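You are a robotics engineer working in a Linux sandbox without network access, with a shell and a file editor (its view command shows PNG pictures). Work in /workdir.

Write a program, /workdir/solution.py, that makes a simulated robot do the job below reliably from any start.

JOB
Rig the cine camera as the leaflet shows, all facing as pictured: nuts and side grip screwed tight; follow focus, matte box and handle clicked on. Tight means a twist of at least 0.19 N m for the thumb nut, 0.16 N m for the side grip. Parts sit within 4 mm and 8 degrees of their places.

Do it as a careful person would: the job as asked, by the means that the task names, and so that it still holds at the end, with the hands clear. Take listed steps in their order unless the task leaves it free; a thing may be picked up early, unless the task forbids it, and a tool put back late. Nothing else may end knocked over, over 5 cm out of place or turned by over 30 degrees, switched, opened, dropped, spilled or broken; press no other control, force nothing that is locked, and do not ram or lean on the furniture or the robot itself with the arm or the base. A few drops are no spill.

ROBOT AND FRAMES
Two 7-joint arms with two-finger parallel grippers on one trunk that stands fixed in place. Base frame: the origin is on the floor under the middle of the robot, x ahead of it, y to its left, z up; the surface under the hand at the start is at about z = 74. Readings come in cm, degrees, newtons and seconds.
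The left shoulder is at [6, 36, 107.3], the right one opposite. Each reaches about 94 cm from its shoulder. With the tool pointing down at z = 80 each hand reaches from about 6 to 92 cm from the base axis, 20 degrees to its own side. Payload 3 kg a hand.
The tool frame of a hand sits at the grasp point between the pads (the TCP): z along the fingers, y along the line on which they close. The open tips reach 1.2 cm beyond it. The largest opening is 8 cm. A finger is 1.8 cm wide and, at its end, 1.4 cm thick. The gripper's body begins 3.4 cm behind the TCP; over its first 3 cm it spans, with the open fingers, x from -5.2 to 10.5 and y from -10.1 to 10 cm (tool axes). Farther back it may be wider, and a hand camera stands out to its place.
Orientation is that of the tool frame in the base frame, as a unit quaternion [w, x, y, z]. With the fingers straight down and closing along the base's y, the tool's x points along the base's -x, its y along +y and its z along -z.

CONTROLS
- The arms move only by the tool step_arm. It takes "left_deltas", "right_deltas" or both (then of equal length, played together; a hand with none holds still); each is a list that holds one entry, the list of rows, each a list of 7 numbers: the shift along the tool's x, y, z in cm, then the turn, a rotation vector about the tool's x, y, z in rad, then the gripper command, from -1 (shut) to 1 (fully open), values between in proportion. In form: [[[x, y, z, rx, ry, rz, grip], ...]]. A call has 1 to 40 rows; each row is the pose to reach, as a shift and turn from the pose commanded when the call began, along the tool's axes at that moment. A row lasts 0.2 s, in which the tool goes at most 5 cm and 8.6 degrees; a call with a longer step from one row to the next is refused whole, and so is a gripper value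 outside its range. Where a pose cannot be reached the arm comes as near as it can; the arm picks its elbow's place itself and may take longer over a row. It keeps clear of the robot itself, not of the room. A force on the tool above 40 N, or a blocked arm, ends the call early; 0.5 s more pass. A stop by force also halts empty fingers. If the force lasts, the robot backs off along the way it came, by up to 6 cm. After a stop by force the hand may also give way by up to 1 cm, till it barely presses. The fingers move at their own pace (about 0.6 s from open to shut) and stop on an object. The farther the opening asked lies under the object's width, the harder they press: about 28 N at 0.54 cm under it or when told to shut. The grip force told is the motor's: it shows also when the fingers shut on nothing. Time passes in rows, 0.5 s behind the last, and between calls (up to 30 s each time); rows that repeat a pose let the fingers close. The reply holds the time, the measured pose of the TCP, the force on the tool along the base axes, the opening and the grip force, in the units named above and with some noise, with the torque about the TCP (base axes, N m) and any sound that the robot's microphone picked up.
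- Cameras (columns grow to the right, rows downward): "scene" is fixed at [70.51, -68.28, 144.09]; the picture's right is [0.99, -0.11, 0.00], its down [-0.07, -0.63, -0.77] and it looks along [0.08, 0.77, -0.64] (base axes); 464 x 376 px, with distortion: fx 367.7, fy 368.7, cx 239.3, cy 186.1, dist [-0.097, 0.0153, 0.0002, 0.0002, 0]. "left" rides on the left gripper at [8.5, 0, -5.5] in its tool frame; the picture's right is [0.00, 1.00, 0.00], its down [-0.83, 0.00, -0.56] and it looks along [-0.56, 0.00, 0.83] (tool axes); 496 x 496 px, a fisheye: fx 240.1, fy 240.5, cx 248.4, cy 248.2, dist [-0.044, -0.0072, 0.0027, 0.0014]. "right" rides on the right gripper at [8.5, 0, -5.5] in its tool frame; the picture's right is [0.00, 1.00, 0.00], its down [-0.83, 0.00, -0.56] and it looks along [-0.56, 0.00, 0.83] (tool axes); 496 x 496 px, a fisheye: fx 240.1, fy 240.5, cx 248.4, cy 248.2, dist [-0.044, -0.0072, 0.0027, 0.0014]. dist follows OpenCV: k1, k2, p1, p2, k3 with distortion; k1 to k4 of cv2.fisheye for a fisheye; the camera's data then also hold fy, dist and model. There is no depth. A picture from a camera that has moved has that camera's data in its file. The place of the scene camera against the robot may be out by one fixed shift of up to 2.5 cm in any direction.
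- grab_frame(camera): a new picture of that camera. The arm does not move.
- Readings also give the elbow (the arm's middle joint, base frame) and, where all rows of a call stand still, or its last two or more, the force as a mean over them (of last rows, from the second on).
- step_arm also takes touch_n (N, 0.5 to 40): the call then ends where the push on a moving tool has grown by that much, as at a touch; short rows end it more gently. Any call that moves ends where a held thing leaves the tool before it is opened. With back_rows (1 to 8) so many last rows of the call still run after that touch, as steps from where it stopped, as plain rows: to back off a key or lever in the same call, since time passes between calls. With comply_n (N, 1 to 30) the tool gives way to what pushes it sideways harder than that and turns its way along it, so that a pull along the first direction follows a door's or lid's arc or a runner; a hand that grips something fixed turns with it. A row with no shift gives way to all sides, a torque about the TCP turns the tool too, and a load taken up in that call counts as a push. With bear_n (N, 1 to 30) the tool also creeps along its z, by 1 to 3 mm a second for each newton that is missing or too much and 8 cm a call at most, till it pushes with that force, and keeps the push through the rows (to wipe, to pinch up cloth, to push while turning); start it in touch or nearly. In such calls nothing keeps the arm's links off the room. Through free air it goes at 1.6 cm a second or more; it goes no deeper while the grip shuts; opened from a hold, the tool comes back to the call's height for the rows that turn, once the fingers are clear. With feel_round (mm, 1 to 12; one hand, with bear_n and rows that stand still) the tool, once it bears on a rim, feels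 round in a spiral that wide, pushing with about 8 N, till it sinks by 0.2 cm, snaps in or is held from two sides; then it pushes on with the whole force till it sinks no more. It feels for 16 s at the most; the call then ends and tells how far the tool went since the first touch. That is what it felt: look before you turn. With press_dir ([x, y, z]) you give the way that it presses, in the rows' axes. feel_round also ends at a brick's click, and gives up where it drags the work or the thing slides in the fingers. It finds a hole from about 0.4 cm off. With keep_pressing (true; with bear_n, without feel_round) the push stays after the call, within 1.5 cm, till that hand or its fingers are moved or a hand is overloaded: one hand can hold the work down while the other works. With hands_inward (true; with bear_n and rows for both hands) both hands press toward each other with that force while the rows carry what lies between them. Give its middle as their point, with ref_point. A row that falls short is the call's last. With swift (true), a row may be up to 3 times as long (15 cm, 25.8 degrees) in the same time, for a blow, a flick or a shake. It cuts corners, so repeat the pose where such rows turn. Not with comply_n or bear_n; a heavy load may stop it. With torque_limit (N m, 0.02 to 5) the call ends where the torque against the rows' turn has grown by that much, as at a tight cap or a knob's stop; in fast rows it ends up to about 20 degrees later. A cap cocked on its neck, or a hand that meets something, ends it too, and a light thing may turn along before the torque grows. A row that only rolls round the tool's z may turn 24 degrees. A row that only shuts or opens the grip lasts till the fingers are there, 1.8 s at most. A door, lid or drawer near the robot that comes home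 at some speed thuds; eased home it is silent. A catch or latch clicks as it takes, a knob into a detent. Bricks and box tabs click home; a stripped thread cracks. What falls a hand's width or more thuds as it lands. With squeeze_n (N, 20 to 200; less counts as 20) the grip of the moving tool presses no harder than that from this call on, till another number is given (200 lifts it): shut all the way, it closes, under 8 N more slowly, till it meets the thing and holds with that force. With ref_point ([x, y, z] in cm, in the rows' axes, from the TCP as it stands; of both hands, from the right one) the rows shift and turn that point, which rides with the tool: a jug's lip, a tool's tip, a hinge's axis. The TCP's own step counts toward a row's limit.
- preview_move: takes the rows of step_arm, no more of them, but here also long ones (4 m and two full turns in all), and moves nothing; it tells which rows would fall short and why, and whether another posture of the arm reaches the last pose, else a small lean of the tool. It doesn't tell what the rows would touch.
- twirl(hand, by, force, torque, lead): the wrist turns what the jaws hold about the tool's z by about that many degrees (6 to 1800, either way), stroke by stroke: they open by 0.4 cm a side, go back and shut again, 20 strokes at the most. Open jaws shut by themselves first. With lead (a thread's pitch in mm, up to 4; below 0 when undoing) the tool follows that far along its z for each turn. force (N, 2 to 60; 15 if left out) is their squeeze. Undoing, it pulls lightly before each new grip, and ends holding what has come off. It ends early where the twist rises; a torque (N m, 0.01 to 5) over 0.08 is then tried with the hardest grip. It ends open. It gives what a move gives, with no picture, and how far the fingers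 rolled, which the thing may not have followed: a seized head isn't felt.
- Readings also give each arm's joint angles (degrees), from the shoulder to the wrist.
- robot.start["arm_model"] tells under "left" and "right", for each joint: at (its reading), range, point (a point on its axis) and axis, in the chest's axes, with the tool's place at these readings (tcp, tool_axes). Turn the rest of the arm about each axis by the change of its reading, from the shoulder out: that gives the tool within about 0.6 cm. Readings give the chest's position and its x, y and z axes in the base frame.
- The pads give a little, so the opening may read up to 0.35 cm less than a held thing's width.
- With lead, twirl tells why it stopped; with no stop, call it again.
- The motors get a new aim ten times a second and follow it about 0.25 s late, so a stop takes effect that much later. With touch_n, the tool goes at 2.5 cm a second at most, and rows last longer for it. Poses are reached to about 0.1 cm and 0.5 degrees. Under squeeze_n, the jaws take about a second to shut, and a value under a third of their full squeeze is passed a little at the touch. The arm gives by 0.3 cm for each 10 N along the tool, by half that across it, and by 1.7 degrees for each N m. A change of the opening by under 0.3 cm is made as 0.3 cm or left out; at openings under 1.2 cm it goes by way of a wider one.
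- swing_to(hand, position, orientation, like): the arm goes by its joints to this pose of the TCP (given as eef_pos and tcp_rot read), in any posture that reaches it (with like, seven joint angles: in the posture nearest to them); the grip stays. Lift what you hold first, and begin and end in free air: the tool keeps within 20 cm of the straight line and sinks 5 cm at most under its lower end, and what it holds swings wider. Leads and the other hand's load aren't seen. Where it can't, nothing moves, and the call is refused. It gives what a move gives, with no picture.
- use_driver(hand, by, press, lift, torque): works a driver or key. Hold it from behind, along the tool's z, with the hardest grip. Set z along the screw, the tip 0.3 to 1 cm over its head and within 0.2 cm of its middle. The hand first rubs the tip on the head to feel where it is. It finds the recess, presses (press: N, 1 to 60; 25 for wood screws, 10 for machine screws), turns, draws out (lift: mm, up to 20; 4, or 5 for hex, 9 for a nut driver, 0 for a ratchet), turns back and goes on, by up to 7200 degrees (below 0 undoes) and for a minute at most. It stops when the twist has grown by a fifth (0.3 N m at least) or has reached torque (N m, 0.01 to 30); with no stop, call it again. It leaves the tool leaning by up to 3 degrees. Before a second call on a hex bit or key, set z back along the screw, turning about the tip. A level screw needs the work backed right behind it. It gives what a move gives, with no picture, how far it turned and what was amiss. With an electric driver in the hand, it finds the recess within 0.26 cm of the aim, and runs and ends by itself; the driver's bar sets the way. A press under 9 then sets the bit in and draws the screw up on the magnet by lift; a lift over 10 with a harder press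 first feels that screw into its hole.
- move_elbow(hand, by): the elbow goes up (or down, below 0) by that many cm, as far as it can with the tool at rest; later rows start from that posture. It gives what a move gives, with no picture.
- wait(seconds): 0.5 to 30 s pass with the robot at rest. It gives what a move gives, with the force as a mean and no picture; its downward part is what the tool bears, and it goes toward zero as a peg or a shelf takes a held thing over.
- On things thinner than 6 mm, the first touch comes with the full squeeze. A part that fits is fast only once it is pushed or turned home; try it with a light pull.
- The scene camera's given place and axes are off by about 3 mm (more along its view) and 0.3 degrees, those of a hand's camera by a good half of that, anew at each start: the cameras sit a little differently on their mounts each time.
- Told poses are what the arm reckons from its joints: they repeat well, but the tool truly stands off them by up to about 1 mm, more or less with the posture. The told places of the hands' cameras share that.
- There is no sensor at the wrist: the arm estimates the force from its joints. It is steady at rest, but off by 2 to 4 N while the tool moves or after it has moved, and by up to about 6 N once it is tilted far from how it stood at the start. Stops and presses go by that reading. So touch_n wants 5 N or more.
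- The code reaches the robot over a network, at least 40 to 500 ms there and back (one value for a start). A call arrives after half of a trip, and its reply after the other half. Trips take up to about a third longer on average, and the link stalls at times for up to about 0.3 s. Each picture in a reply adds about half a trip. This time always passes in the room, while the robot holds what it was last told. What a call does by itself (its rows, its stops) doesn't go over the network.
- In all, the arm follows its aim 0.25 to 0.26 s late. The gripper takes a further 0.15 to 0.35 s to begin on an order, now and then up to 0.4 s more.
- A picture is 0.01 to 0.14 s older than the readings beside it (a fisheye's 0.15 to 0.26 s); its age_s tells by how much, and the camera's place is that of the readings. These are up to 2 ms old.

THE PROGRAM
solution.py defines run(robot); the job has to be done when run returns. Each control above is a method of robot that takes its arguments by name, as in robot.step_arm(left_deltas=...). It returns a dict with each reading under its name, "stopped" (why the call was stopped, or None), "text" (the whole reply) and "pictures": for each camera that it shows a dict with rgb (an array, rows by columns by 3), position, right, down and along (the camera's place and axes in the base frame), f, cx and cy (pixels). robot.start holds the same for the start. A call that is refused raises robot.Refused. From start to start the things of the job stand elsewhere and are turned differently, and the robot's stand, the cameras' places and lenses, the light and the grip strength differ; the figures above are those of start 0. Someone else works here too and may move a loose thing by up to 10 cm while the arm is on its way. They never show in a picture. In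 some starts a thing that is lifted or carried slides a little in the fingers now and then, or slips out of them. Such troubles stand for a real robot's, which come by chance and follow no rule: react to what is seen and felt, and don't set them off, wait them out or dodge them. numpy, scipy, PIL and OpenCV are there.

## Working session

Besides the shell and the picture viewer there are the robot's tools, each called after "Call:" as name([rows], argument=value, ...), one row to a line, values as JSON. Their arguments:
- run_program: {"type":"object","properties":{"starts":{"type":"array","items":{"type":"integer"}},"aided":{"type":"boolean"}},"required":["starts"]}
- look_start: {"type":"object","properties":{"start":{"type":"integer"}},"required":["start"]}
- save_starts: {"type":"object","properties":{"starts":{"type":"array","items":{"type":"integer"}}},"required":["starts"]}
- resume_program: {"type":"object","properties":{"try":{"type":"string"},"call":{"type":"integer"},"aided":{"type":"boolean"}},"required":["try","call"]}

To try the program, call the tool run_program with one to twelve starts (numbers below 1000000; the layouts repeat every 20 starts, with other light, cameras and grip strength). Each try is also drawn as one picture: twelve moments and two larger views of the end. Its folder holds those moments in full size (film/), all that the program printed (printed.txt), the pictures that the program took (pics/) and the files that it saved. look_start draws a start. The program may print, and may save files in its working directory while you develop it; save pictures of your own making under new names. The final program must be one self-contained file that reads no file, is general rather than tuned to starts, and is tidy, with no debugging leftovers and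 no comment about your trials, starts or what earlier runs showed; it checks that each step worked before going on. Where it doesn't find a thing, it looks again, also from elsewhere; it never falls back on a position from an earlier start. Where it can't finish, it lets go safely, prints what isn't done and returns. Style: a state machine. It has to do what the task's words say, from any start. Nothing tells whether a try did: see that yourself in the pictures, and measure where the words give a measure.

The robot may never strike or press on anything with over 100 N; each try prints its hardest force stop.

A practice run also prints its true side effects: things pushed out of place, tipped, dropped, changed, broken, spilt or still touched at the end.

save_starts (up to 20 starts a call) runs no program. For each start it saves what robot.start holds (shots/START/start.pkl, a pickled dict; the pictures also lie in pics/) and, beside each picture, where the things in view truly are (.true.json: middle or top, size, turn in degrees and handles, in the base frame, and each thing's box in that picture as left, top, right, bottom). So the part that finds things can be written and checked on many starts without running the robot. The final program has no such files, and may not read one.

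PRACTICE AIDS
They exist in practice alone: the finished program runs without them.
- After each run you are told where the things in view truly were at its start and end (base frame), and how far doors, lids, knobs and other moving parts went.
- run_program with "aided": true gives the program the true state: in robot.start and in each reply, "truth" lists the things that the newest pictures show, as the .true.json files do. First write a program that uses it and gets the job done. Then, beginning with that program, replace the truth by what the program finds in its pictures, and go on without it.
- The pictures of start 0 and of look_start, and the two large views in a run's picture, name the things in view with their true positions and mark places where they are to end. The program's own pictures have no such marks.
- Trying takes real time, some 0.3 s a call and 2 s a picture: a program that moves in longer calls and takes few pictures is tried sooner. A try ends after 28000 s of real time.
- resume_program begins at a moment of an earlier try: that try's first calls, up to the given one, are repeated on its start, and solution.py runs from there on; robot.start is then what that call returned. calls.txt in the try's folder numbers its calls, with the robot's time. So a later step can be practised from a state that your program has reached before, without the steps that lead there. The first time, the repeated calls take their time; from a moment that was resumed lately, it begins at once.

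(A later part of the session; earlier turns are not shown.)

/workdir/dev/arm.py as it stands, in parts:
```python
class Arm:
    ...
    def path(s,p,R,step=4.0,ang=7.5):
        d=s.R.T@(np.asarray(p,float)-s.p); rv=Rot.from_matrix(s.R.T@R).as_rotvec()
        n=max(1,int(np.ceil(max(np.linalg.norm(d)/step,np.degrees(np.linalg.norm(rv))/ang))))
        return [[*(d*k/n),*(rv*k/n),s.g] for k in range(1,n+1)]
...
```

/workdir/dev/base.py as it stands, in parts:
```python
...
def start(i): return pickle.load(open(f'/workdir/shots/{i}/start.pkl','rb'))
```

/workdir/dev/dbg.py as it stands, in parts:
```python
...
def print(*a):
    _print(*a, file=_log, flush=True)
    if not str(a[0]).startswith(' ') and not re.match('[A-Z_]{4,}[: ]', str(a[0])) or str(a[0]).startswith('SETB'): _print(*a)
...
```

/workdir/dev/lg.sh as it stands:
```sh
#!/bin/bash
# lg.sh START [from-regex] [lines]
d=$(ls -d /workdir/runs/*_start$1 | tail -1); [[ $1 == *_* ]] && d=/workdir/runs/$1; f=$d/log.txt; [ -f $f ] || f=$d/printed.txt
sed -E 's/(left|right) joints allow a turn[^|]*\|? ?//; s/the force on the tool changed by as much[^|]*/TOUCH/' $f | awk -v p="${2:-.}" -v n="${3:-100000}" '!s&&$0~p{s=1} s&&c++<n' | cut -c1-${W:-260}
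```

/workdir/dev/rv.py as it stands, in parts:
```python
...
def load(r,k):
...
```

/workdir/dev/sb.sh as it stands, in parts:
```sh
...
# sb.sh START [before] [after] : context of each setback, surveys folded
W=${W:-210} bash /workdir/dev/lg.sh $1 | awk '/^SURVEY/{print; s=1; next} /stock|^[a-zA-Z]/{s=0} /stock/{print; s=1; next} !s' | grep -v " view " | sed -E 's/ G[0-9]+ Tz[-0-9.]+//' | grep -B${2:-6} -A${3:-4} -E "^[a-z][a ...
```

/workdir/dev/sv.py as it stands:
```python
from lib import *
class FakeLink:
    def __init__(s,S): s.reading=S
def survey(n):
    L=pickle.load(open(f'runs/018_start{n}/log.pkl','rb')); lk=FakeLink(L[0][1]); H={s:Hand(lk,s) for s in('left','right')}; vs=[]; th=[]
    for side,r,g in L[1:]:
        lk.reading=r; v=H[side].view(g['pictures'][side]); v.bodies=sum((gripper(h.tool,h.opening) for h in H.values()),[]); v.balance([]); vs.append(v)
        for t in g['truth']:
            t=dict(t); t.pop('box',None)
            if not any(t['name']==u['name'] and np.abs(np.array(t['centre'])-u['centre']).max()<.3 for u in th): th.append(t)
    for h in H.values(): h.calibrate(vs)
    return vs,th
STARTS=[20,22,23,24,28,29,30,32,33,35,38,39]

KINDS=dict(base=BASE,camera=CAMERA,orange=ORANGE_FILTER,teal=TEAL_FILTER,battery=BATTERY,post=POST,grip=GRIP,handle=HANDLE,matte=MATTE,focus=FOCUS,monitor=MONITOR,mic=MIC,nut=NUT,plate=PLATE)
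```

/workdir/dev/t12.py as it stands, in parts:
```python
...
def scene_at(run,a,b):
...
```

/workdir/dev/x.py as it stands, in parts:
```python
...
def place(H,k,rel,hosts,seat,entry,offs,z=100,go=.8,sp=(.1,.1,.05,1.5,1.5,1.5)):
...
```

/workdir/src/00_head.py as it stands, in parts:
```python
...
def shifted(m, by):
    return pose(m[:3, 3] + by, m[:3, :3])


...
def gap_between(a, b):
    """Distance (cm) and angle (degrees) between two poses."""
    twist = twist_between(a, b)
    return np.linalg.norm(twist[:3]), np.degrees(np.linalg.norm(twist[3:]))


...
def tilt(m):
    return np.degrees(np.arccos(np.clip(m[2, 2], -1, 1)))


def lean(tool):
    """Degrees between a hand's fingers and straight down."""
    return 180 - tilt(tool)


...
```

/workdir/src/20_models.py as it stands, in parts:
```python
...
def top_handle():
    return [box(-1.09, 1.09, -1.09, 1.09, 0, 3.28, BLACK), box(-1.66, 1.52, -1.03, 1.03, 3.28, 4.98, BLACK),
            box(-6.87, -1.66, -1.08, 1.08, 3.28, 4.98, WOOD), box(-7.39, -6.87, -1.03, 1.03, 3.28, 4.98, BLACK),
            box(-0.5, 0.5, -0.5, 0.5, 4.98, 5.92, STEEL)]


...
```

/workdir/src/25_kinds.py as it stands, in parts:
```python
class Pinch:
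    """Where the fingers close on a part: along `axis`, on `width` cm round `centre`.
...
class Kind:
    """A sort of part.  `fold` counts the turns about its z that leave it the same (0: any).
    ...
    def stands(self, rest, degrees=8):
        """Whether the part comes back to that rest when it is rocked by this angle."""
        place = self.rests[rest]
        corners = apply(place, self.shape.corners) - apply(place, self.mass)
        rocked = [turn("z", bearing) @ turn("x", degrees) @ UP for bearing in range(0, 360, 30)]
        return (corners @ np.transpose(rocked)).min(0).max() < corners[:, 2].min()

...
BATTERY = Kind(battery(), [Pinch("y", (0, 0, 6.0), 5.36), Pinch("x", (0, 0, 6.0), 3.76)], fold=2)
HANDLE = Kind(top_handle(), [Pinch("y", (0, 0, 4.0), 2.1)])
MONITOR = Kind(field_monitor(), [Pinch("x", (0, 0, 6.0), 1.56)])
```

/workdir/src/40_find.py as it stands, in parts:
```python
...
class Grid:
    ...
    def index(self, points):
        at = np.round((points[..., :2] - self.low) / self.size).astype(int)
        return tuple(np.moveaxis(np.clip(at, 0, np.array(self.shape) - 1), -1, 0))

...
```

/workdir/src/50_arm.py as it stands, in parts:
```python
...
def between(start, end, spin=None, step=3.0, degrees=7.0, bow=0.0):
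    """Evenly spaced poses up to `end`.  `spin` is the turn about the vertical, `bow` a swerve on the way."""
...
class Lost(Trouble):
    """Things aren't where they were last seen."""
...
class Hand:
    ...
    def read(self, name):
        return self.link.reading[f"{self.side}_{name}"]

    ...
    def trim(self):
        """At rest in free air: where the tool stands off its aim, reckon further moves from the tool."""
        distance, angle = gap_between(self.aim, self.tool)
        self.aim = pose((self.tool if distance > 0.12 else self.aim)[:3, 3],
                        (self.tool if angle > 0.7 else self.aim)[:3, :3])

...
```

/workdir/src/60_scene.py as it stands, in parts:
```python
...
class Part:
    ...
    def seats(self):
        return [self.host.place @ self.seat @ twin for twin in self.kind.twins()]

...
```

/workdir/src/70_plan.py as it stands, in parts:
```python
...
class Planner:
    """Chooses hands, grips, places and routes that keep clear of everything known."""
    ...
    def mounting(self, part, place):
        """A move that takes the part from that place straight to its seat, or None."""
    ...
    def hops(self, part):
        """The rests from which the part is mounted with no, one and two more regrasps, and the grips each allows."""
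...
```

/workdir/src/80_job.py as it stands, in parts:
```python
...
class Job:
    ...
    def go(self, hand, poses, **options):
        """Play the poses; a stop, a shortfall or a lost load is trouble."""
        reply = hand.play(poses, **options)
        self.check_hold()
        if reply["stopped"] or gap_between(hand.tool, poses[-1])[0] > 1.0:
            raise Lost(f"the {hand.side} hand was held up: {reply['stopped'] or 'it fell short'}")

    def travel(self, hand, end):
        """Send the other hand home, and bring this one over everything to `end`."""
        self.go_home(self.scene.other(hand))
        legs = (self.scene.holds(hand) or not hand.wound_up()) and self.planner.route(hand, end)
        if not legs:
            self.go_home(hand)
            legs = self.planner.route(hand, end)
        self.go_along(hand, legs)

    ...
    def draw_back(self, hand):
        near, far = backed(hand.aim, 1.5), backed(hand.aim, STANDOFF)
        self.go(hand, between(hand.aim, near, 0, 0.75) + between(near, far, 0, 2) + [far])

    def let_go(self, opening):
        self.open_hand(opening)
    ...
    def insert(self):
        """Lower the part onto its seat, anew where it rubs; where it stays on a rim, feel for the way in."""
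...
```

Call:
run_program(starts=[203,211,207,208,210], aided=true)

```text
start 203: the program ran to its end; ended at 1339 s after 635 calls; force stops 0; side effects: none; picture: runs/039_start203/film.png
truly, at the start (base frame, cm): rod base middle [66.5, -15.8, 80.5], turned -165.0 degrees; cine camera middle [70.5, 16.3, 77.9], turned -90.0 degrees; orange filter frame middle [55.0, 24.5, 79.6], turned -90.0 degrees; teal filter frame middle [55.0, 29.0, 79.6], turned -90.0 degrees; brick battery middle [59.0, 12.2, 78.0], turned -90.0 degrees; top plate middle [58.0, -52.5, 76.0], turned 87.0 degrees; cage post middle [63.4, -31.7, 78.0], turned -90.0 degrees; cage post middle [63.4, -36.7, 78.0], turned -90.0 degrees; camera microphone middle [68.9, -38.3, 76.4], turned -90.0 degrees; field monitor middle [71.4, -47.7, 78.0], turned -90.0 degrees; follow focus middle [55.9, 18.0, 77.0], turned -90.0 degrees; matte box middle [68.5, 28.8, 79.7], turned -90.0 degrees; thumb nut middle [53.4, -31.7, 75.1], turned 90.0 degrees; thumb nut middle [53.4, -37.2, 75.1], turned 90.0 degrees; side grip middle [58.4, -34.2, 78.8], turned 90.0 degrees; top handle middle [74.4, -33.8, 77.4], turned -90.0 degrees
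truly, at the end (base frame, cm): rod base middle [53.9, -7.6, 80.5], turned -91.0 degrees; cine camera middle [55.8, -7.2, 81.5], turned -91.0 degrees; orange filter frame middle [55.9, 3.2, 83.8], turned -91.0 degrees; teal filter frame middle [55.8, 1.4, 83.8], turned -91.0 degrees; brick battery middle [55.6, -18.1, 81.6], turned -91.0 degrees; top plate middle [55.8, -10.1, 86.1], turned -91.0 degrees; cage post middle [59.9, -12.3, 81.6], turned -67.0 degrees; cage post middle [51.5, -12.2, 81.6], turned -90.0 degrees; camera microphone middle [59.8, -7.6, 88.0], turned -91.0 degrees; field monitor middle [55.7, -12.3, 94.6], turned -90.0 degrees; follow focus middle [54.2, -2.7, 78.6], turned -91.0 degrees; matte box middle [55.8, 3.1, 81.3], turned -91.0 degrees; thumb nut middle [51.5, -12.2, 86.7], turned 55.0 degrees; thumb nut middle [59.9, -12.3, 86.7], turned 83.0 degrees; side grip middle [48.1, -18.3, 79.4], turned 90.0 degrees; top handle middle [55.8, -9.3, 89.0], turned -91.0 degrees
caught {'field monitor': 0.73, 'top handle': 0.58} shifts ['matte box', 'field monitor']
shifted belief [5.9 7.6 0. ]
matte box: the left hand was held up: stopped in row 13 (left hand): the force on the tool changed by as much as was asked; the commanded pose now lies on the row's line, as far along as the tool got
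top handle: it slipped out of the fingers
shifted belief [ 0.6 -5.5  0. ]
field monitor: it slipped out of the fingers
The camera is rigged.
SETBACKS {'matte box': 1, 'top handle': 1, 'field monitor': 1} t 1339 cpu 146 views 119

start 211: the program ran to its end; ended at 1360 s after 595 calls; force stops 0; side effects: none; picture: runs/039_start211/film.png
truly, at the start (base frame, cm): rod base middle [56.9, -2.7, 80.5], turned 154.0 degrees; cine camera middle [65.5, 20.9, 77.9], turned -91.0 degrees; orange filter frame middle [50.2, 29.4, 79.6], turned -91.0 degrees; teal filter frame middle [50.3, 33.9, 79.6], turned -91.0 degrees; brick battery middle [54.0, 17.0, 78.0], turned -91.0 degrees; top plate middle [50.0, -48.6, 75.8], turned 123.0 degrees; cage post middle [56.5, -27.0, 78.0], turned -90.0 degrees; cage post middle [56.5, -32.0, 78.0], turned -90.0 degrees; camera microphone middle [62.0, -33.6, 76.4], turned -90.0 degrees; field monitor middle [64.5, -43.0, 78.0], turned -90.0 degrees; follow focus middle [51.0, 22.9, 77.0], turned -91.0 degrees; matte box middle [63.8, 33.5, 79.7], turned -91.0 degrees; thumb nut middle [46.5, -27.0, 75.1], turned 90.0 degrees; thumb nut middle [46.5, -32.5, 75.1], turned 90.0 degrees; side grip middle [51.5, -29.5, 78.8], turned 90.0 degrees; top handle middle [67.5, -29.0, 77.4], turned -90.0 degrees
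truly, at the end (base frame, cm): rod base middle [52.4, -6.1, 80.5], turned -91.0 degrees; cine camera middle [54.3, -5.7, 81.5], turned -91.0 degrees; orange filter frame middle [54.4, 4.7, 83.8], turned -91.0 degrees; teal filter frame middle [54.4, 2.9, 83.8], turned -91.0 degrees; brick battery middle [54.2, -16.6, 81.6], turned -92.0 degrees; top plate middle [54.3, -8.7, 86.1], turned -91.0 degrees; cage post middle [50.1, -10.7, 81.6], turned -90.0 degrees; cage post middle [58.5, -10.8, 81.6], turned -63.0 degrees; camera microphone middle [58.4, -6.1, 88.0], turned -91.0 degrees; field monitor middle [64.5, -43.0, 78.0], turned -90.0 degrees; follow focus middle [52.8, -1.2, 78.6], turned -91.0 degrees; matte box middle [54.4, 4.6, 81.3], turned -91.0 degrees; thumb nut middle [50.1, -10.7, 86.7], turned 47.0 degrees; thumb nut middle [58.5, -10.8, 86.7], turned 90.0 degrees; side grip middle [46.7, -16.8, 79.4], turned 75.0 degrees; top handle middle [67.6, -29.0, 77.4], turned -90.0 degrees
caught {'microphone': 0.24, 'side grip': 0.34} shifts ['thumb nut', 'cine camera']
side grip: it slipped out of the fingers
shifted belief [ 2.9 -3.1  0. ]
cine camera: the left hand was held up: stopped in row 7 (left hand): the force on the tool changed by as much as was asked; the commanded pose now lies on the row's line, as far along as the tool got
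shifted belief [ 2.3 -2.4  0. ]
thumb nut: the rig is no longer where it was seen
microphone: it slipped out of the fingers
top handle: the left hand was held up: it fell short
top handle: the left hand was held up: it fell short
top handle: the left hand was held up: it fell short
top handle: the left hand was held up: it fell short
top handle: the left hand was held up: it fell short
top handle: the left hand was held up: it fell short
top handle: the left hand was held up: it fell short
top handle: the left hand was held up: it fell short
top handle: the left hand was held up: it fell short
the left hand was held up: it fell short
Not done: top handle, field monitor
SETBACKS {'side grip': 1, 'cine camera': 1, 'thumb nut': 1, 'microphone': 1, 'top handle': 9} t 1360 cpu 88 views 109

start 207: the program ran to its end; ended at 1304 s after 665 calls; force stops 1, the hardest at 40 N; side effects: none; picture: runs/039_start207/film.png
truly, at the start (base frame, cm): rod base middle [65.5, -6.5, 80.5], turned -50.0 degrees; cine camera middle [70.9, 21.2, 77.9], turned -87.0 degrees; orange filter frame middle [55.0, 28.5, 79.6], turned -87.0 degrees; teal filter frame middle [54.8, 33.0, 79.6], turned -87.0 degrees; brick battery middle [59.7, 16.4, 78.0], turned -87.0 degrees; top plate middle [55.3, -43.3, 76.1], turned 165.0 degrees; cage post middle [61.5, -27.0, 78.0], turned -90.0 degrees; cage post middle [61.5, -32.0, 78.0], turned -90.0 degrees; camera microphone middle [67.0, -33.6, 76.4], turned -90.0 degrees; field monitor middle [69.5, -43.0, 78.0], turned -90.0 degrees; follow focus middle [56.3, 22.1, 77.0], turned -87.0 degrees; matte box middle [68.3, 33.5, 79.7], turned -87.0 degrees; thumb nut middle [51.5, -27.0, 75.1], turned 90.0 degrees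; thumb nut middle [51.5, -32.5, 75.1], turned 90.0 degrees; side grip middle [56.5, -29.5, 78.8], turned 90.0 degrees; top handle middle [72.5, -29.0, 77.4], turned -90.0 degrees
truly, at the end (base frame, cm): rod base middle [54.0, -4.6, 80.5], turned -90.0 degrees; cine camera middle [55.8, -4.2, 81.5], turned -90.0 degrees; orange filter frame middle [55.8, 6.2, 83.8], turned -90.0 degrees; teal filter frame middle [55.9, 4.5, 83.8], turned -90.0 degrees; brick battery middle [55.8, -15.1, 81.6], turned -91.0 degrees; top plate middle [55.8, -7.2, 86.1], turned -90.0 degrees; cage post middle [51.6, -9.3, 81.6], turned -90.0 degrees; cage post middle [60.0, -9.3, 81.6], turned -64.0 degrees; camera microphone middle [59.8, -4.6, 88.0], turned -90.0 degrees; field monitor middle [55.8, -9.3, 94.6], turned -90.0 degrees; follow focus middle [54.3, 0.3, 78.6], turned -90.0 degrees; matte box middle [55.9, 6.1, 81.3], turned -90.0 degrees; thumb nut middle [60.0, -9.3, 86.7], turned 90.0 degrees; thumb nut middle [51.6, -9.3, 86.7], turned 60.0 degrees; side grip middle [48.3, -15.3, 79.4], turned 29.0 degrees; top handle middle [55.8, -6.3, 89.0], turned -90.0 degrees
caught {'side grip': 0.42, 'teal filter': 0.17} shifts ['orange filter', 'cage post']
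follow focus: it slipped out of the fingers
side grip: it slipped out of the fingers
shifted belief [3.8 2.9 0. ]
cage post: the rig is no longer where it was seen
teal filter: it slipped out of the fingers
shifted belief [2.9 5.1 0. ]
orange filter: the rig is no longer where it was seen
The camera is rigged.
SETBACKS {'follow focus': 1, 'side grip': 1, 'cage post': 1, 'teal filter': 1, 'orange filter': 1} t 1304 cpu 97 views 135

start 208: the program ran to its end; ended at 1481 s after 628 calls; force stops 0; side effects: none; picture: runs/039_start208/film.png
truly, at the start (base frame, cm): rod base middle [62.1, 12.7, 80.5], turned 9.0 degrees; cine camera middle [66.3, 39.0, 77.9], turned 166.0 degrees; orange filter frame middle [50.0, 44.5, 79.6], turned -90.0 degrees; teal filter frame middle [50.0, 49.0, 79.6], turned -90.0 degrees; brick battery middle [54.0, 32.2, 78.0], turned -90.0 degrees; top plate middle [51.1, -32.9, 75.8], turned 6.0 degrees; cage post middle [57.2, -10.7, 78.0], turned -85.0 degrees; cage post middle [57.7, -15.7, 78.0], turned -85.0 degrees; camera microphone middle [63.3, -16.8, 76.4], turned -85.0 degrees; field monitor middle [66.7, -25.9, 78.0], turned -85.0 degrees; follow focus middle [50.9, 38.0, 77.0], turned -90.0 degrees; matte box middle [63.5, 48.8, 79.7], turned -90.0 degrees; thumb nut middle [47.3, -11.6, 75.1], turned 95.0 degrees; thumb nut middle [47.8, -17.1, 75.1], turned 95.0 degrees; side grip middle [52.5, -13.7, 78.8], turned 95.0 degrees; top handle middle [68.4, -11.7, 77.4], turned -85.0 degrees
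truly, at the end (base frame, cm): rod base middle [51.1, 10.1, 80.5], turned -90.0 degrees; cine camera middle [53.0, 10.5, 81.5], turned -90.0 degrees; orange filter frame middle [53.0, 20.9, 83.8], turned -91.0 degrees; teal filter frame middle [53.0, 19.1, 83.8], turned -91.0 degrees; brick battery middle [52.9, -0.4, 81.6], turned -91.0 degrees; top plate middle [53.0, 7.5, 86.1], turned -90.0 degrees; cage post middle [48.7, 5.4, 81.6], turned -84.0 degrees; cage post middle [57.1, 5.4, 81.6], turned -56.0 degrees; camera microphone middle [57.0, 10.1, 88.0], turned -90.0 degrees; field monitor middle [53.0, 5.4, 94.6], turned -90.0 degrees; follow focus middle [51.4, 15.0, 78.6], turned -90.0 degrees; matte box middle [53.0, 20.8, 81.3], turned -91.0 degrees; thumb nut middle [57.2, 5.4, 86.7], turned -178.0 degrees; thumb nut middle [48.8, 5.4, 86.7], turned 61.0 degrees; side grip middle [45.4, -0.7, 79.4], turned 95.0 degrees; top handle middle [53.0, 8.4, 89.0], turned -90.0 degrees
caught {'teal filter': 0.33, 'side grip': 0.61} shifts ['thumb nut', 'cage post']
side grip: it slipped out of the fingers
shifted belief [-2.2 -6.1  0. ]
cage post: the rig is no longer where it was seen
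teal filter: it slipped out of the fingers
shifted belief [ 3.2 -7.6  0. ]
thumb nut: the rig is no longer where it was seen
The camera is rigged.
SETBACKS {'side grip': 1, 'cage post': 1, 'teal filter': 1, 'thumb nut': 1} t 1480 cpu 101 views 126

start 210: the program ran to its end; ended at 2061 s after 919 calls; force stops 0; side effects: rig handle on the floor; picture: runs/039_start210/film.png
truly, at the start (base frame, cm): rod base middle [72.9, 8.8, 80.5], turned 94.0 degrees; cine camera middle [79.8, 35.9, 77.9], turned -85.0 degrees; orange filter frame middle [63.7, 42.8, 79.6], turned -85.0 degrees; teal filter frame middle [63.3, 47.2, 79.6], turned -85.0 degrees; brick battery middle [68.7, 30.8, 78.0], turned -85.0 degrees; top plate middle [66.7, -28.3, 76.1], turned -90.0 degrees; cage post middle [72.2, -11.1, 78.0], turned -89.0 degrees; cage post middle [72.3, -16.1, 78.0], turned -89.0 degrees; camera microphone middle [77.9, -17.6, 76.4], turned -89.0 degrees; field monitor middle [80.5, -27.0, 78.0], turned -89.0 degrees; follow focus middle [65.2, 36.4, 77.0], turned -85.0 degrees; matte box middle [76.7, 48.2, 79.7], turned -85.0 degrees; thumb nut middle [62.2, -11.3, 75.1], turned 91.0 degrees; thumb nut middle [62.3, -16.8, 75.1], turned 91.0 degrees; side grip middle [67.3, -13.7, 78.8], turned 91.0 degrees; top handle middle [83.3, -12.9, 77.4], turned -89.0 degrees
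truly, at the end (base frame, cm): rod base middle [61.6, 9.8, 80.5], turned -81.0 degrees; cine camera middle [63.3, 10.5, 81.5], turned -80.0 degrees; orange filter frame middle [61.6, 20.8, 83.8], turned -80.0 degrees; teal filter frame middle [61.9, 19.0, 83.8], turned -80.0 degrees; brick battery middle [65.1, -0.2, 81.6], turned -81.0 degrees; top plate middle [63.9, 7.6, 86.1], turned -81.0 degrees; cage post middle [60.0, 4.8, 81.6], turned -79.0 degrees; cage post middle [68.3, 6.2, 81.6], turned -56.0 degrees; camera microphone middle [67.4, 10.8, 88.0], turned -81.0 degrees; field monitor middle [68.9, -41.4, 77.6], turned -86.0 degrees; follow focus middle [61.1, 14.7, 78.6], turned -81.0 degrees; matte box middle [61.6, 20.7, 81.3], turned -80.0 degrees; thumb nut middle [60.0, 4.8, 86.7], turned -16.0 degrees; thumb nut middle [68.3, 6.2, 86.7], turned 102.0 degrees; side grip middle [57.8, -1.8, 79.4], turned 134.0 degrees; top handle middle [28.0, -46.4, 2.6], turned -115.0 degrees
caught {'microphone': 0.57, 'side grip': 0.25} shifts ['orange filter', 'cine camera']
side grip: it slipped out of the fingers
shifted belief [6.5 3.1 0. ]
cine camera: the rig is no longer where it was seen
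shifted belief [-4.  9.  0.]
orange filter: the rig is no longer where it was seen
microphone: it slipped out of the fingers
battery: it slipped out of the fingers
top handle: it slipped out of the fingers
top handle: it slipped out of the fingers
top handle: it isn't to be seen
top handle: it isn't to be seen
top handle: it isn't to be seen
top handle: it isn't to be seen
top handle: it isn't to be seen
top handle: it isn't to be seen
top handle: it isn't to be seen
Not done: top handle, field monitor
SETBACKS {'side grip': 1, 'cine camera': 1, 'orange filter': 1, 'microphone': 1, 'battery': 1, 'top handle': 9} t 2062 cpu 452 views 230
```

```bash
cd /workdir; W=420 bash dev/lg.sh 211 "PLAN battery" 75 | sed -E 's/ G[0-9]+ Tz[-0-9.]+//' | grep -v " view " | cut -c1-420
```

```text
PLAN battery left p0 mount lean 0/0 op 7.4/7.4 goal [ 54.2 -16.6  78. ] 90 y [0. 0. 6.] w5.4
APPROACH: battery t1273 cpu87
   #565 t1276 l n1  -> [46.06, 47.03, 106.04] w7.36 F[0, -1, 0] yaw180 J6,-24,-20,143,-9,59,-8 
   #566 t1280 r n17  -> [45.98, -47.03, 105.98] w4.18 F[2, 3, -1] yaw180 J-15,-22,-0,144,-0,58,-15 
   #567 t1284 l n17  -> [53.87, 16.99, 87.35] w7.36 F[-1, -2, -1] yaw89 J28,13,-7,134,3,33,-71 
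     fit battery 0.79*0.99 moved [0.03, 0.02, -0.09] [-0.0, 0.0, -0.1] ERR [-0.08, 0.03, -0.09] yaw 0.0 tilt 0.0/0.0
GRASP: battery t1284 cpu87
   #569 t1286 l n1  -> [53.89, 17.07, 86.35] w7.36 F[-2, -3, -1] yaw89 J28,15,-6,134,3,31,-72 
   #570 t1290 l n15 {'touch_n': 7} -> [53.9, 17.09, 80.28] w7.36 F[0, -3, 0] yaw89 J27,23,-5,133,5,24,-73 
   #571 t1292 l n1  -> [53.93, 17.08, 80.3] w5.40 F[0, -3, -1] yaw89 J27,23,-5,133,5,24,-73 
   #572 t1294 l n5 {'touch_n': 20} -> [53.92, 17.04, 82.7] w5.40 F[1, -2, -3] yaw89 J27,20,-5,134,4,27,-72 
ALIGN: battery t1294 cpu87
   #573 t1299 l n20  -> [54.23, -16.49, 98.68] w5.40 F[-1, 0, -3] yaw89 J46,34,2,82,-1,64,-42 
   #574 t1304 l n21 {'touch_n': 12} -> [54.23, -16.42, 88.85] w5.40 F[0, -2, -3] yaw90 J46,41,2,86,-2,54,-42 
     refit_rig rod base 0.55*0.71 moved [0.0, 0.02, 0.03] [0.0, 0.0, -0.4] ERR [0.14, 0.06, 0.04] yaw 0.2 tilt 0.0/0.0
     refit_held battery 0.70*0.00 0.69*0.00 moved [0.02, -0.08, 0.04] [-0.9, 0.1, 0.1] ERR [0.04, 0.01, -0.1] yaw 0.0 tilt 0.8/0.0
   #576 t1307 l n7 {'touch_n': 8} -> [54.07, -16.47, 85.94] w5.40 F[0, -1, -3] yaw89 J46,44,2,86,-2,52,-42 
     refit_rig rod base 0.53*0.68 moved [-0.0, -0.03, 0.01] [0.0, -0.0, -0.0] ERR [0.13, 0.04, 0.05] yaw 0.1 tilt 0.0/0.0
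     refit_held battery 0.66*0.00 0.67*0.00 moved [-0.01, 0.02, 0.01] [0.0, 0.0, 0.0] ERR [-0.03, 0.01, 0.0] yaw 0.0 tilt 0.3/1.0
INSERT: battery t1307 cpu88
   #578 t1309 l n2  -> [54.07, -16.45, 85.73] w5.40 F[0, -1, -3] yaw89 J46,44,2,85,-3,52,-42 
   #579 t1311 l n14 {'touch_n': 7} -> [54.14, -16.48, 85.02] w5.40 F[-2, -4, -4] yaw89 J47,44,1,85,-1,52,-43 stopped in row 8 (left hand): TOUCH
   #580 t1312 l n9 {'touch_n': 7} -> [54.17, -16.57, 84.92] w5.40 F[0, -2, -4] yaw89 J47,45,1,85,-1,51,-43 stopped in row 3 (left hand): TOUCH
   #581 t1331 l n2 {'feel_round': 4, 'bear_n': 12, 'press_dir': [-0.02, 0.0, 1.0]} -> [54.22, -16.59, 83.87] w5.40 F[-3, 0, 5] yaw87 J46,46,2,85,-4,51,-43 the left tool went since the first touch: [0.04, -0.04, -0.02]
     height -0.09
RELEASE: battery t1331 cpu88
   #582 t1333 l n1  -> [54.21, -16.59, 83.88] w7.40 F[-1, -2, 0] yaw87 J46,46,2,85,-4,51,-43 
   #583 t1335 l n6  -> [54.17, -16.79, 90.53] w7.40 F[0, -2, 0] yaw85 J45,40,3,84,-4,57,-45 
     refit_rig rod base 0.58*0.72 moved [-0.03, 0.01, 0.0] [-0.0, 0.0, 0.1] ERR [0.11, 0.04, 0.06] yaw 0.3 tilt 0.1/0.0
     fit battery 0.70*0.81 moved [0.0, 0.05, -0.11] [1.0, -0.0, -0.8] ERR [-0.03, 0.04, -0.08] yaw 0.0 tilt 1.0/0.0
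PLAN top handle right p0 mount lean 0/0 op 4.1/4.1 goal [ 54.3 -10.8  86. ] -91 y [0. 0. 4.] w2.1
APPROACH: top handle t1335 cpu88
   #585 t1336 r n1  -> [45.99, -47.01, 105.97] w4.18 F[0, 1, -1] yaw-180 J-15,-22,-0,144,-0,58,-15 
   #586 t1341 l n20  -> [48.63, 47.31, 105.77] w7.40 F[0, 0, -2] yaw178 J12,-19,-25,139,-10,59,-10 
top handle: the left hand was held up: it fell short
RECOVER: top handle t1341 cpu88
SURVEY: top handle t1341 cpu88
   #587 t1344 l n8  -> [52.24, 38.14, 102.69] w7.40 F[1, -2, -1] yaw178 J17,-12,-19,138,-5,53,-1 
top handle: the left hand was held up: it fell short
RECOVER: top handle t1344 cpu88
SURVEY: top handle t1344 cpu88
   #588 t1346 l n6  -> [52.25, 38.14, 102.69] w7.40 F[1, -2, -1] yaw178 J17,-12,-19,138,-5,53,-1 
top handle: the left hand was held up: it fell short
RECOVER: top handle t1346 cpu88
SURVEY: top handle t1346 cpu88
   #589 t1348 l n6  -> [52.25, 38.14, 102.69] w7.40 F[1, -2, -1] yaw178 J17,-12,-19,138,-5,53,-1 
top handle: the left hand was held up: it fell short
RECOVER: top handle t1348 cpu88
SURVEY: top handle t1348 cpu88
   #590 t1350 l n6  -> [52.25, 38.14, 102.69] w7.40 F[1, -2, -1] yaw178 J17,-12,-19,138,-5,53,-1 
top handle: the left hand was held up: it fell short
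RECOVER: top handle t1350 cpu88
SURVEY: top handle t1350 cpu88
   #591 t1352 l n6  -> [52.25, 38.14, 102.69] w7.40 F[1, -2, -1] yaw178 J17,-12,-19,138,-5,53,-1 
top handle: the left hand was held up: it fell short
RECOVER: top handle t1352 cpu88
SURVEY: top handle t1352 cpu88
   #592 t1354 l n6  -> [52.25, 38.14, 102.69] w7.40 F[1, -2, 0] yaw178 J17,-12,-19,138,-5,53,-1 
top handle: the left hand was held up: it fell short
RECOVER: top handle t1354 cpu88
SURVEY: top handle t1354 cpu88
   #593 t1356 l n6  -> [52.25, 38.14, 102.69] w7.40 F[1, -2, -1] yaw178 J17,-12,-19,138,-5,53,-1 
top handle: the left hand was held up: it fell short
RECOVER: top handle t1356 cpu88
SURVEY: top handle t1356 cpu88
   #594 t1358 l n6  -> [52.25, 38.14, 102.69] w7.40 F[1, -2, -1] yaw178 J17,-12,-19,138,-5,53,-1 
top handle: the left hand was held up: it fell short
FINISH: top handle t1358 cpu88
LOWER: top handle t1358 cpu88
   #595 t1360 l n8  -> [48.63, 47.3, 105.79] w7.40 F[-1, -2, -1] yaw178 J11,-19,-24,139,-9,58,-10 
the left hand was held up: it fell short
```

```bash
cd /workdir; W=260 bash dev/lg.sh 210 "PLAN top handle" 80 | awk '/^SURVEY/{print; s=1; next} /stock|^[a-zA-Z]/{s=0} /stock/{print; s=1; next} !s' | sed -E 's/ Tz[-0-9.]+//' | cut -c1-260
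```

```text
PLAN top handle right p1 MOVE lean 52/38 op 4.2/4.2 goal [ 54.5 -47.4  75.1] -150 x [0.  0.  0.7] w2.2
APPROACH: top handle t1272 cpu141
   #629 t1283 r n1  -> [69.03, -41.56, 86.83] w4.18 F[2, 0, 1] G0 yaw180 J-23,32,19,108,-15,44,5 
   #630 t1291 r n33  -> [76.44, -16.15, 94.26] w4.18 F[1, 1, 1] G0 yaw2 J45,44,-29,84,156,-9,51 
   #631 t1297 r n29 {'touch_n': 12} -> [76.42, -16.22, 80.25] w4.18 F[1, 1, 2] G0 yaw2 J58,66,-44,85,151,5,79 
   #632 view 122 right
     fit top handle 0.68*0.88 moved [-0.02, 0.14, -0.12] [0.2, 0.1, -1.0] ERR [-0.0, -0.02, -0.11] yaw 0.2 tilt 0.2/0.0
GRASP: top handle t1297 cpu142
   #633 t1298 r n1  -> [77.13, -15.98, 79.74] w4.18 F[0, 0, 1] G0 yaw1 J56,68,-42,82,150,3,80 
   #634 t1302 r n16 {'touch_n': 7} -> [81.92, -15.88, 75.99] w4.18 F[0, 2, 1] G0 yaw1 J43,77,-32,61,140,-5,84 
   #635 t1304 r n1  -> [81.92, -15.88, 75.99] w2.18 F[0, 2, 2] G24 yaw1 J43,77,-32,61,140,-5,84 
   #636 t1305 r n5 {'touch_n': 20} -> [81.9, -15.92, 78.39] w2.18 F[1, 2, -2] G25 yaw1 J43,72,-30,64,138,-5,83 
SET_DOWN: top handle t1305 cpu142
   #637 t1314 r n37  -> [45.93, -46.92, 105.95] w2.18 F[2, -1, 2] G24 yaw180 J7,-24,-21,144,-10,60,-7 
   #638 t1319 r n23  -> [55.29, -48.83, 89.53] w2.18 F[1, 0, 0] G26 yaw-60 J18,33,-46,110,41,86,-167 
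   #639 t1323 r n17 {'touch_n': 12} -> [55.3, -48.88, 81.49] w2.18 F[3, -2, -1] G25 yaw-60 J16,43,-42,109,47,82,-172 
   #640 view 123 right
     refit_held top handle 0.69*0.00 0.69*0.00 moved [-0.05, 0.05, 0.06] [2.7, 1.5, 0.0] ERR [-0.06, -0.0, -0.04] yaw -0.1 tilt 92.7/95.0
   #641 t1324 r n4  -> [55.28, -48.88, 78.03] w2.18 F[2, -1, 0] G25 yaw-60 J15,46,-40,110,49,76,-174 
   #642 t1328 r n14 {'touch_n': 6} -> [55.27, -48.89, 76.58] w2.18 F[1, -1, 2] G25 yaw-60 J15,48,-40,109,51,75,-175 stopped in row 12 (right hand): TOUCH
   #643 t1329 r n1  -> [55.27, -48.89, 76.58] w4.20 F[1, -1, 2] G0 yaw-60 J15,48,-40,109,51,75,-175 
   #644 t1330 r n6  -> [57.27, -52.33, 82.36] w4.20 F[2, -1, 0] G0 yaw-60 J12,44,-42,103,46,82,-172 
   #645 view 124 right
     fit top handle 0.64*0.88 moved [0.05, 0.1, -0.07] [0.3, -0.0, -0.1] ERR [-0.01, 0.01, -0.06] yaw -0.0 tilt 89.9/90.0
PLAN top handle right p1 MOVE lean 30/60 op 3.7/3.7 goal [ 57.1 -46.   75.1] -60 z [-3.7  0.   4.1] w1.7
APPROACH: top handle t1330 cpu144
   #646 t1333 r n1  -> [57.27, -52.32, 82.34] w3.70 F[2, -1, 0] G0 yaw-60 J12,44,-42,103,46,82,-172 
   #647 t1338 r n24  -> [63.56, -46.79, 88.36] w3.70 F[2, -2, 1] G0 yaw-150 J47,62,-68,96,34,81,-60 
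   #648 t1341 r n12 {'touch_n': 12} -> [63.56, -46.78, 82.89] w3.70 F[4, -2, 3] G0 yaw-150 J45,66,-64,96,37,77,-59 
   #649 view 125 right
     fit top handle 0.82*0.98 moved [-0.03, -0.1, 0.02] [-0.5, -1.0, 0.2] ERR [-0.03, -0.07, 0.04] yaw 0.2 tilt 88.9/90.0
GRASP: top handle t1341 cpu144
   #650 t1342 r n1  -> [62.97, -47.12, 82.22] w3.70 F[2, -2, 2] G0 yaw-151 J46,66,-64,98,37,74,-60 
   #651 t1346 r n16 {'touch_n': 7} -> [60.53, -48.63, 76.94] w3.70 F[3, -2, 2] G0 yaw-151 J45,68,-60,102,41,68,-61 
   #652 t1347 r n1  -> [60.53, -48.64, 76.95] w1.76 F[3, -2, 2] G25 yaw-151 J45,68,-60,102,41,68,-61 
   #653 t1349 r n5 {'touch_n': 20} -> [60.51, -48.67, 79.36] w1.76 F[0, -2, -2] G25 yaw-151 J46,67,-62,103,40,69,-62 
SET_DOWN: top handle t1349 cpu144
   #654 t1353 r n19  -> [57.18, -49.94, 85.33] w1.76 F[2, 3, -1] G25 yaw-138 J28,29,-52,140,123,65,-155 
   #655 view 126 right
     refit_held top handle 0.65*0.00 0.66*0.00 moved [0.01, 0.04, 0.04] [0.3, 0.4, -0.3] ERR [-0.02, 0.03, -0.06] yaw 2.0 tilt 83.0/83.0
   #656 t1355 r n4  -> [57.17, -49.9, 81.75] w1.76 F[0, 2, 0] G25 yaw-136 J24,35,-48,139,127,69,-158 
   #657 t1358 r n14 {'touch_n': 6} -> [57.18, -49.98, 80.34] w1.76 F[-1, 1, 2] G25 yaw-136 J23,38,-46,138,128,70,-159 stopped in row 12 (right hand): TOUCH
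   #658 t1359 r n1  -> [57.17, -49.92, 80.35] w3.65 F[-1, 1, 0] G0 yaw-136 J23,38,-46,138,128,70,-159 
   #659 t1361 r n7  -> [51.69, -52.5, 83.71] w3.65 F[2, 1, -1] G0 yaw-136 J23,29,-54,146,119,71,-161 
   #660 view 127 right
     fit top handle 0.75*0.85 moved [0.04, 0.1, -0.11] [-0.4, -1.7, 0.1] ERR [0.04, -0.0, -0.11] yaw 5.4 tilt 81.1/81.0
PLAN top handle right p1 MOVE lean 51/58 op 4.2/4.2 goal [ 61.9 -46.5  74.5] 30 y [-3.5  0.   3.9] w2.2
APPROACH: top handle t1361 cpu145
   #661 t1363 r n1  -> [51.68, -52.5, 83.71] w4.16 F[2, 1, -1] G0 yaw-136 J23,29,-54,146,119,71,-161 
   #662 t1365 r n10  -> [51.64, -52.45, 112.0] w4.16 F[2, 1, 0] G0 yaw-136 J16,-32,-40,149,62,28,-112 
   #663 t1368 r n0 {'hand': 'right', 'position': [46.0, -47.0, 112], 'orientation': [0, 0, 1, 0], 'like': [-9.18165822038727, -22.476790414692257, -5.8851378729860375, 143.75407645859246, -2.611836174327307, 58.64892684468503, -13.279104883417476]} -> [46.04, 
   #664 t1374 r n25  -> [61.14, -53.73, 91.45] w4.16 F[2, 0, 1] G0 yaw-59 J-14,45,-18,80,35,105,-159 
   #665 t1378 r n17 {'touch_n': 12} -> [61.1, -53.75, 83.41] w4.16 F[2, -1, 1] G0 yaw-59 J-16,52,-16,79,36,99,-161 
   #666 view 128 right
     fit top handle 0.77*0.94 moved [-0.07, -0.05, 0.01] [-0.5, 1.1, 1.2] ERR [0.08, 0.0, -0.1] yaw -1.1 tilt 81.2/81.0
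GRASP: top handle t1378 cpu145
   #667 t1379 r n1  -> [61.12, -52.9, 82.86] w4.16 F[2, -2, 0] G0 yaw-60 J-15,52,-15,79,35,99,-160 
   #668 t1383 r n16 {'touch_n': 7} -> [58.65, -48.93, 79.07] w4.16 F[2, -1, 1] G0 yaw-60 J-12,50,-14,90,36,90,-163 
   #669 t1384 r n1  -> [58.64, -48.88, 79.08] w2.18 F[1, 0, 1] G25 yaw-59 J-12,50,-14,90,36,90,-163 
   #670 t1386 r n5 {'touch_n': 20} -> [58.65, -48.91, 81.5] w2.18 F[0, 0, -2] G25 yaw-59 J-11,47,-16,91,36,92,-162 
SET_DOWN: top handle t1386 cpu145
   #671 t1388 r n40  -> [58.68, -48.86, 93.35] w0.00 F[2, 1, -1] G19 yaw-66 J-9,32,-19,97,36,96,-154 stopped in row 7 (right hand): the held thing left the tool; the commanded pose is now the measured one
   #672 t1389 r n1  -> [58.68, -48.86, 93.37] w0.00 F[2, 1, 0] G19 yaw-66 J-9,32,-19,97,36,96,-154 
top handle: it slipped out of the fingers
RECOVER: top handle t1389 cpu145
   #673 t1390 r n5  -> [59.92, -51.59, 95.96] w0.00 F[3, 0, 1] G19 yaw-66 J-12,34,-19,90,36,101,-153 
SURVEY: top handle t1390 cpu145
```

```bash
cd /workdir; export OMP_NUM_THREADS=1 OPENBLAS_NUM_THREADS=1; grep -E "^PLAN|^[a-z]" runs/039_start210/log.txt | tail -22 | cut -c1-200; grep -n "^   #581" runs/039_start211/log.txt | cut -c150-800;  W=200 bash dev/lg.sh 210 "RELEASE: battery" 30 | grep -E "view|PLAN"; grep -A12 "def top_handle" src/20_models.py; python3 dev/rv.py 0 0 210:5,6,122
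```

```text
PLAN thumb nut right p0 mount lean 0/0 op 3.0/4.5 goal [60.   4.8 86. ] -81 y [0.  0.  1.8] w2.5
PLAN thumb nut right p0 mount lean 0/0 op 4.5/4.5 goal [68.4  6.2 86. ] 40 y [0.  0.  1.8] w2.5
PLAN microphone right p0 mount lean 0/0 op 3.4/4.2 goal [67.5 10.5 86. ] -81 y [0.2 0.  2.8] w2.2
microphone: it slipped out of the fingers
PLAN microphone right p0 mount lean 18/15 op 4.2/4.2 goal [67.4 10.4 85.9] -81 y [0.2 0.  2.8] w2.2
PLAN battery left p0 mount lean 0/0 op 7.4/7.4 goal [65.1 -0.2 78. ] -81 y [0. 0. 6.] w5.4
battery: it slipped out of the fingers
PLAN battery left p0 mount lean 0/0 op 7.4/7.4 goal [65.1 -0.2 77.9] -81 y [0. 0. 6.] w5.4
PLAN field monitor right p0 MOVE lean 0/0 op 3.6/3.6 goal [ 69.  -41.5  74. ] -90 x [0. 0. 6.] w1.6
PLAN top handle right p1 MOVE lean 52/38 op 4.2/4.2 goal [ 54.5 -47.4  75.1] -150 x [0.  0.  0.7] w2.2
PLAN top handle right p1 MOVE lean 30/60 op 3.7/3.7 goal [ 57.1 -46.   75.1] -60 z [-3.7  0.   4.1] w1.7
PLAN top handle right p1 MOVE lean 51/58 op 4.2/4.2 goal [ 61.9 -46.5  74.5] 30 y [-3.5  0.   3.9] w2.2
top handle: it slipped out of the fingers
PLAN top handle right p1 MOVE lean 8/7 op 7.9/7.9 goal [ 54.5 -47.4  75.1] -150 z [-0.3  0.   3. ] w5.9
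top handle: it slipped out of the fingers
top handle: it isn't to be seen
top handle: it isn't to be seen
top handle: it isn't to be seen
top handle: it isn't to be seen
top handle: it isn't to be seen
top handle: it isn't to be seen
top handle: it isn't to be seen
46,46,2,85,-4,51,-43 the left tool went since the first touch: [0.04, -0.04, -0.02]
   #612 view 118 left
PLAN field monitor right p0 MOVE lean 0/0 op 3.6/3.6 goal [ 69.  -41.5  74. ] -90 x [0. 0. 6.] w1.6
   #616 view 119 right
   #623 view 120 right
   #628 view 121 right
PLAN top handle right p1 MOVE lean 52/38 op 4.2/4.2 goal [ 54.5 -47.4  75.1] -150 x [0.  0.  0.7] w2.2
def top_handle():
    return [box(-1.09, 1.09, -1.09, 1.09, 0, 3.28, BLACK), box(-1.66, 1.52, -1.03, 1.03, 3.28, 4.98, BLACK),
            box(-6.87, -1.66, -1.08, 1.08, 3.28, 4.98, WOOD), box(-7.39, -6.87, -1.03, 1.03, 3.28, 4.98, BLACK),
            box(-0.5, 0.5, -0.5, 0.5, 4.98, 5.92, STEEL)]


def field_monitor():
    return [box(-1.1, 1.1, -1.1, 1.1, 0, 1.66, BLACK), box(-0.78, 0.78, -4.36, 4.36, 1.66, 7.15, BLACK),
            box(0.78, 0.78 + SKIN, -3.88, 3.88, 3.19, 6.66, SCREEN)]


def finger(side):
    """One finger, with its gripping face at y = 0."""
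```

View /workdir/v/a.png

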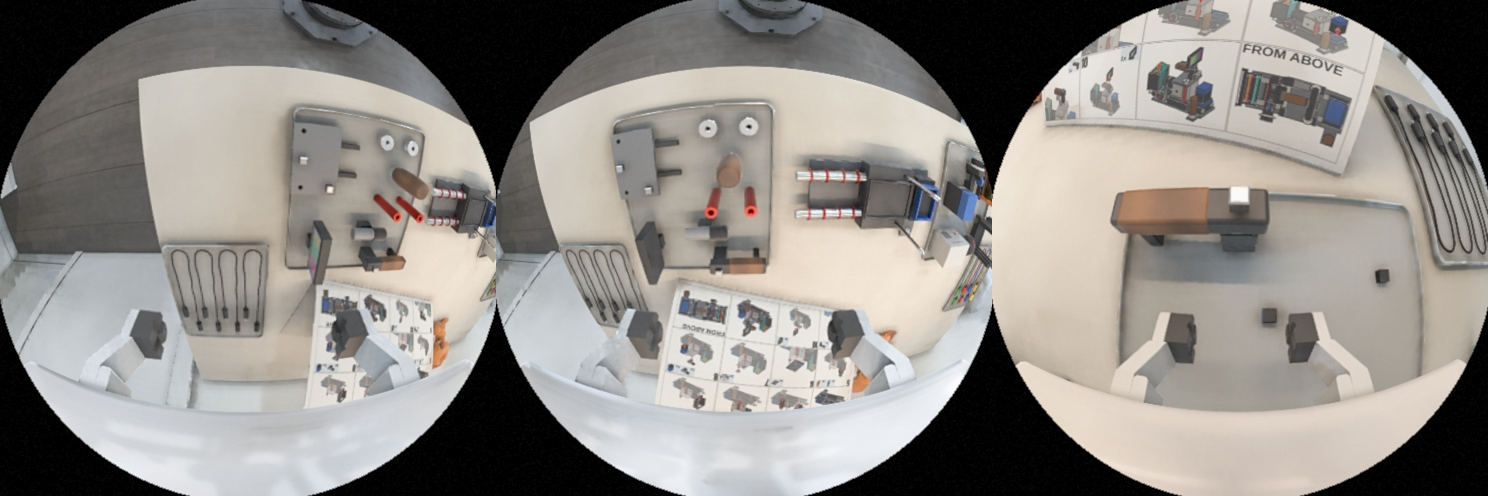

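```bash
cd /workdir; export OMP_NUM_THREADS=1 OPENBLAS_NUM_THREADS=1; python3 - <<'EOF'
p='src/25_kinds.py'; s=open(p).read()
s=s.replace('''HANDLE = Kind(top_handle(), [Pinch("y", (0, 0, 4.0), 2.1)])''','''HANDLE = Kind(top_handle(), [Pinch("y", (0, 0, 4.0), 2.1), Pinch("y", (0, 0, 4.8), 2.1, price=5),
                             Pinch("x", (0, 0, 6.29), 1.0, price=10)])''')
open(p,'w').write(s)
p='src/80_job.py'; s=open(p).read()
old=s[s.index("        if reply[\"stopped\"] or gap_between(hand.tool, poses[-1])[0] > 1.0:"):s.index("    def travel(self, hand, end):")]
new='''        if reply["stopped"]:
            raise Lost(f"the {hand.side} hand was held up: {reply['stopped']}")
        if gap_between(hand.tool, poses[-1])[0] > 1.0:
            hand.trim()
            raise Lost(f"the {hand.side} hand fell short")

'''
s=s.replace(old,new)
s=s.replace('''between(near, far, 0, 2) + [far])
''','''between(near, far, 0, 2) + [far])
        hand.trim()
''')
open(p,'w').write(s)
EOF
cat > /tmp/h.py <<'EOF'
import sys; sys.path.insert(0,'/workdir/dev')
from sv import *
import rv
from t12 import scene_at
sc,vs,th=scene_at('039_start210',118,118)
S=pickle.load(open('shots/210/start.pkl','rb')); lk=FakeLink(S); sc.hands=[Hand(lk,h) for h in('left','right')]
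sc.parts[13].mounted=True; sc.parts[13].place=sc.parts[13].seats()[0]
pl=Planner(sc); p=sc.parts[14]; P0=p.place.copy()
for dx in (-2,-1,0,1,2,3):
    m=pl.mounting(p,shifted(P0,np.array([dx,0,0.])))
    print(dx,m and (m.hand.side,p.kind.pinches.index(m.pinch),round(lean(m.grip)),m.opening,m.parting))
print([ (round(tilt(r)),HANDLE.stands(i),HANDLE.stands(i,3.5)) for i,r in enumerate(HANDLE.rests)], pl.hops(p)[0])
EOF
python3 /tmp/h.py
```

```text
-2 ('right', 0, 0, 4.1, 4.1)
-1 ('right', 0, 15, 4.1, 4.1)
0 None
1 None
2 None
3 None
[(0, np.False_, np.False_), (90, np.True_, np.True_), (90, np.True_, np.True_), (172, np.True_, np.True_), (28, np.True_, np.True_), (83, np.True_, np.True_), (90, np.False_, np.False_)] [[4], [5], [1, 2, 3]]
```

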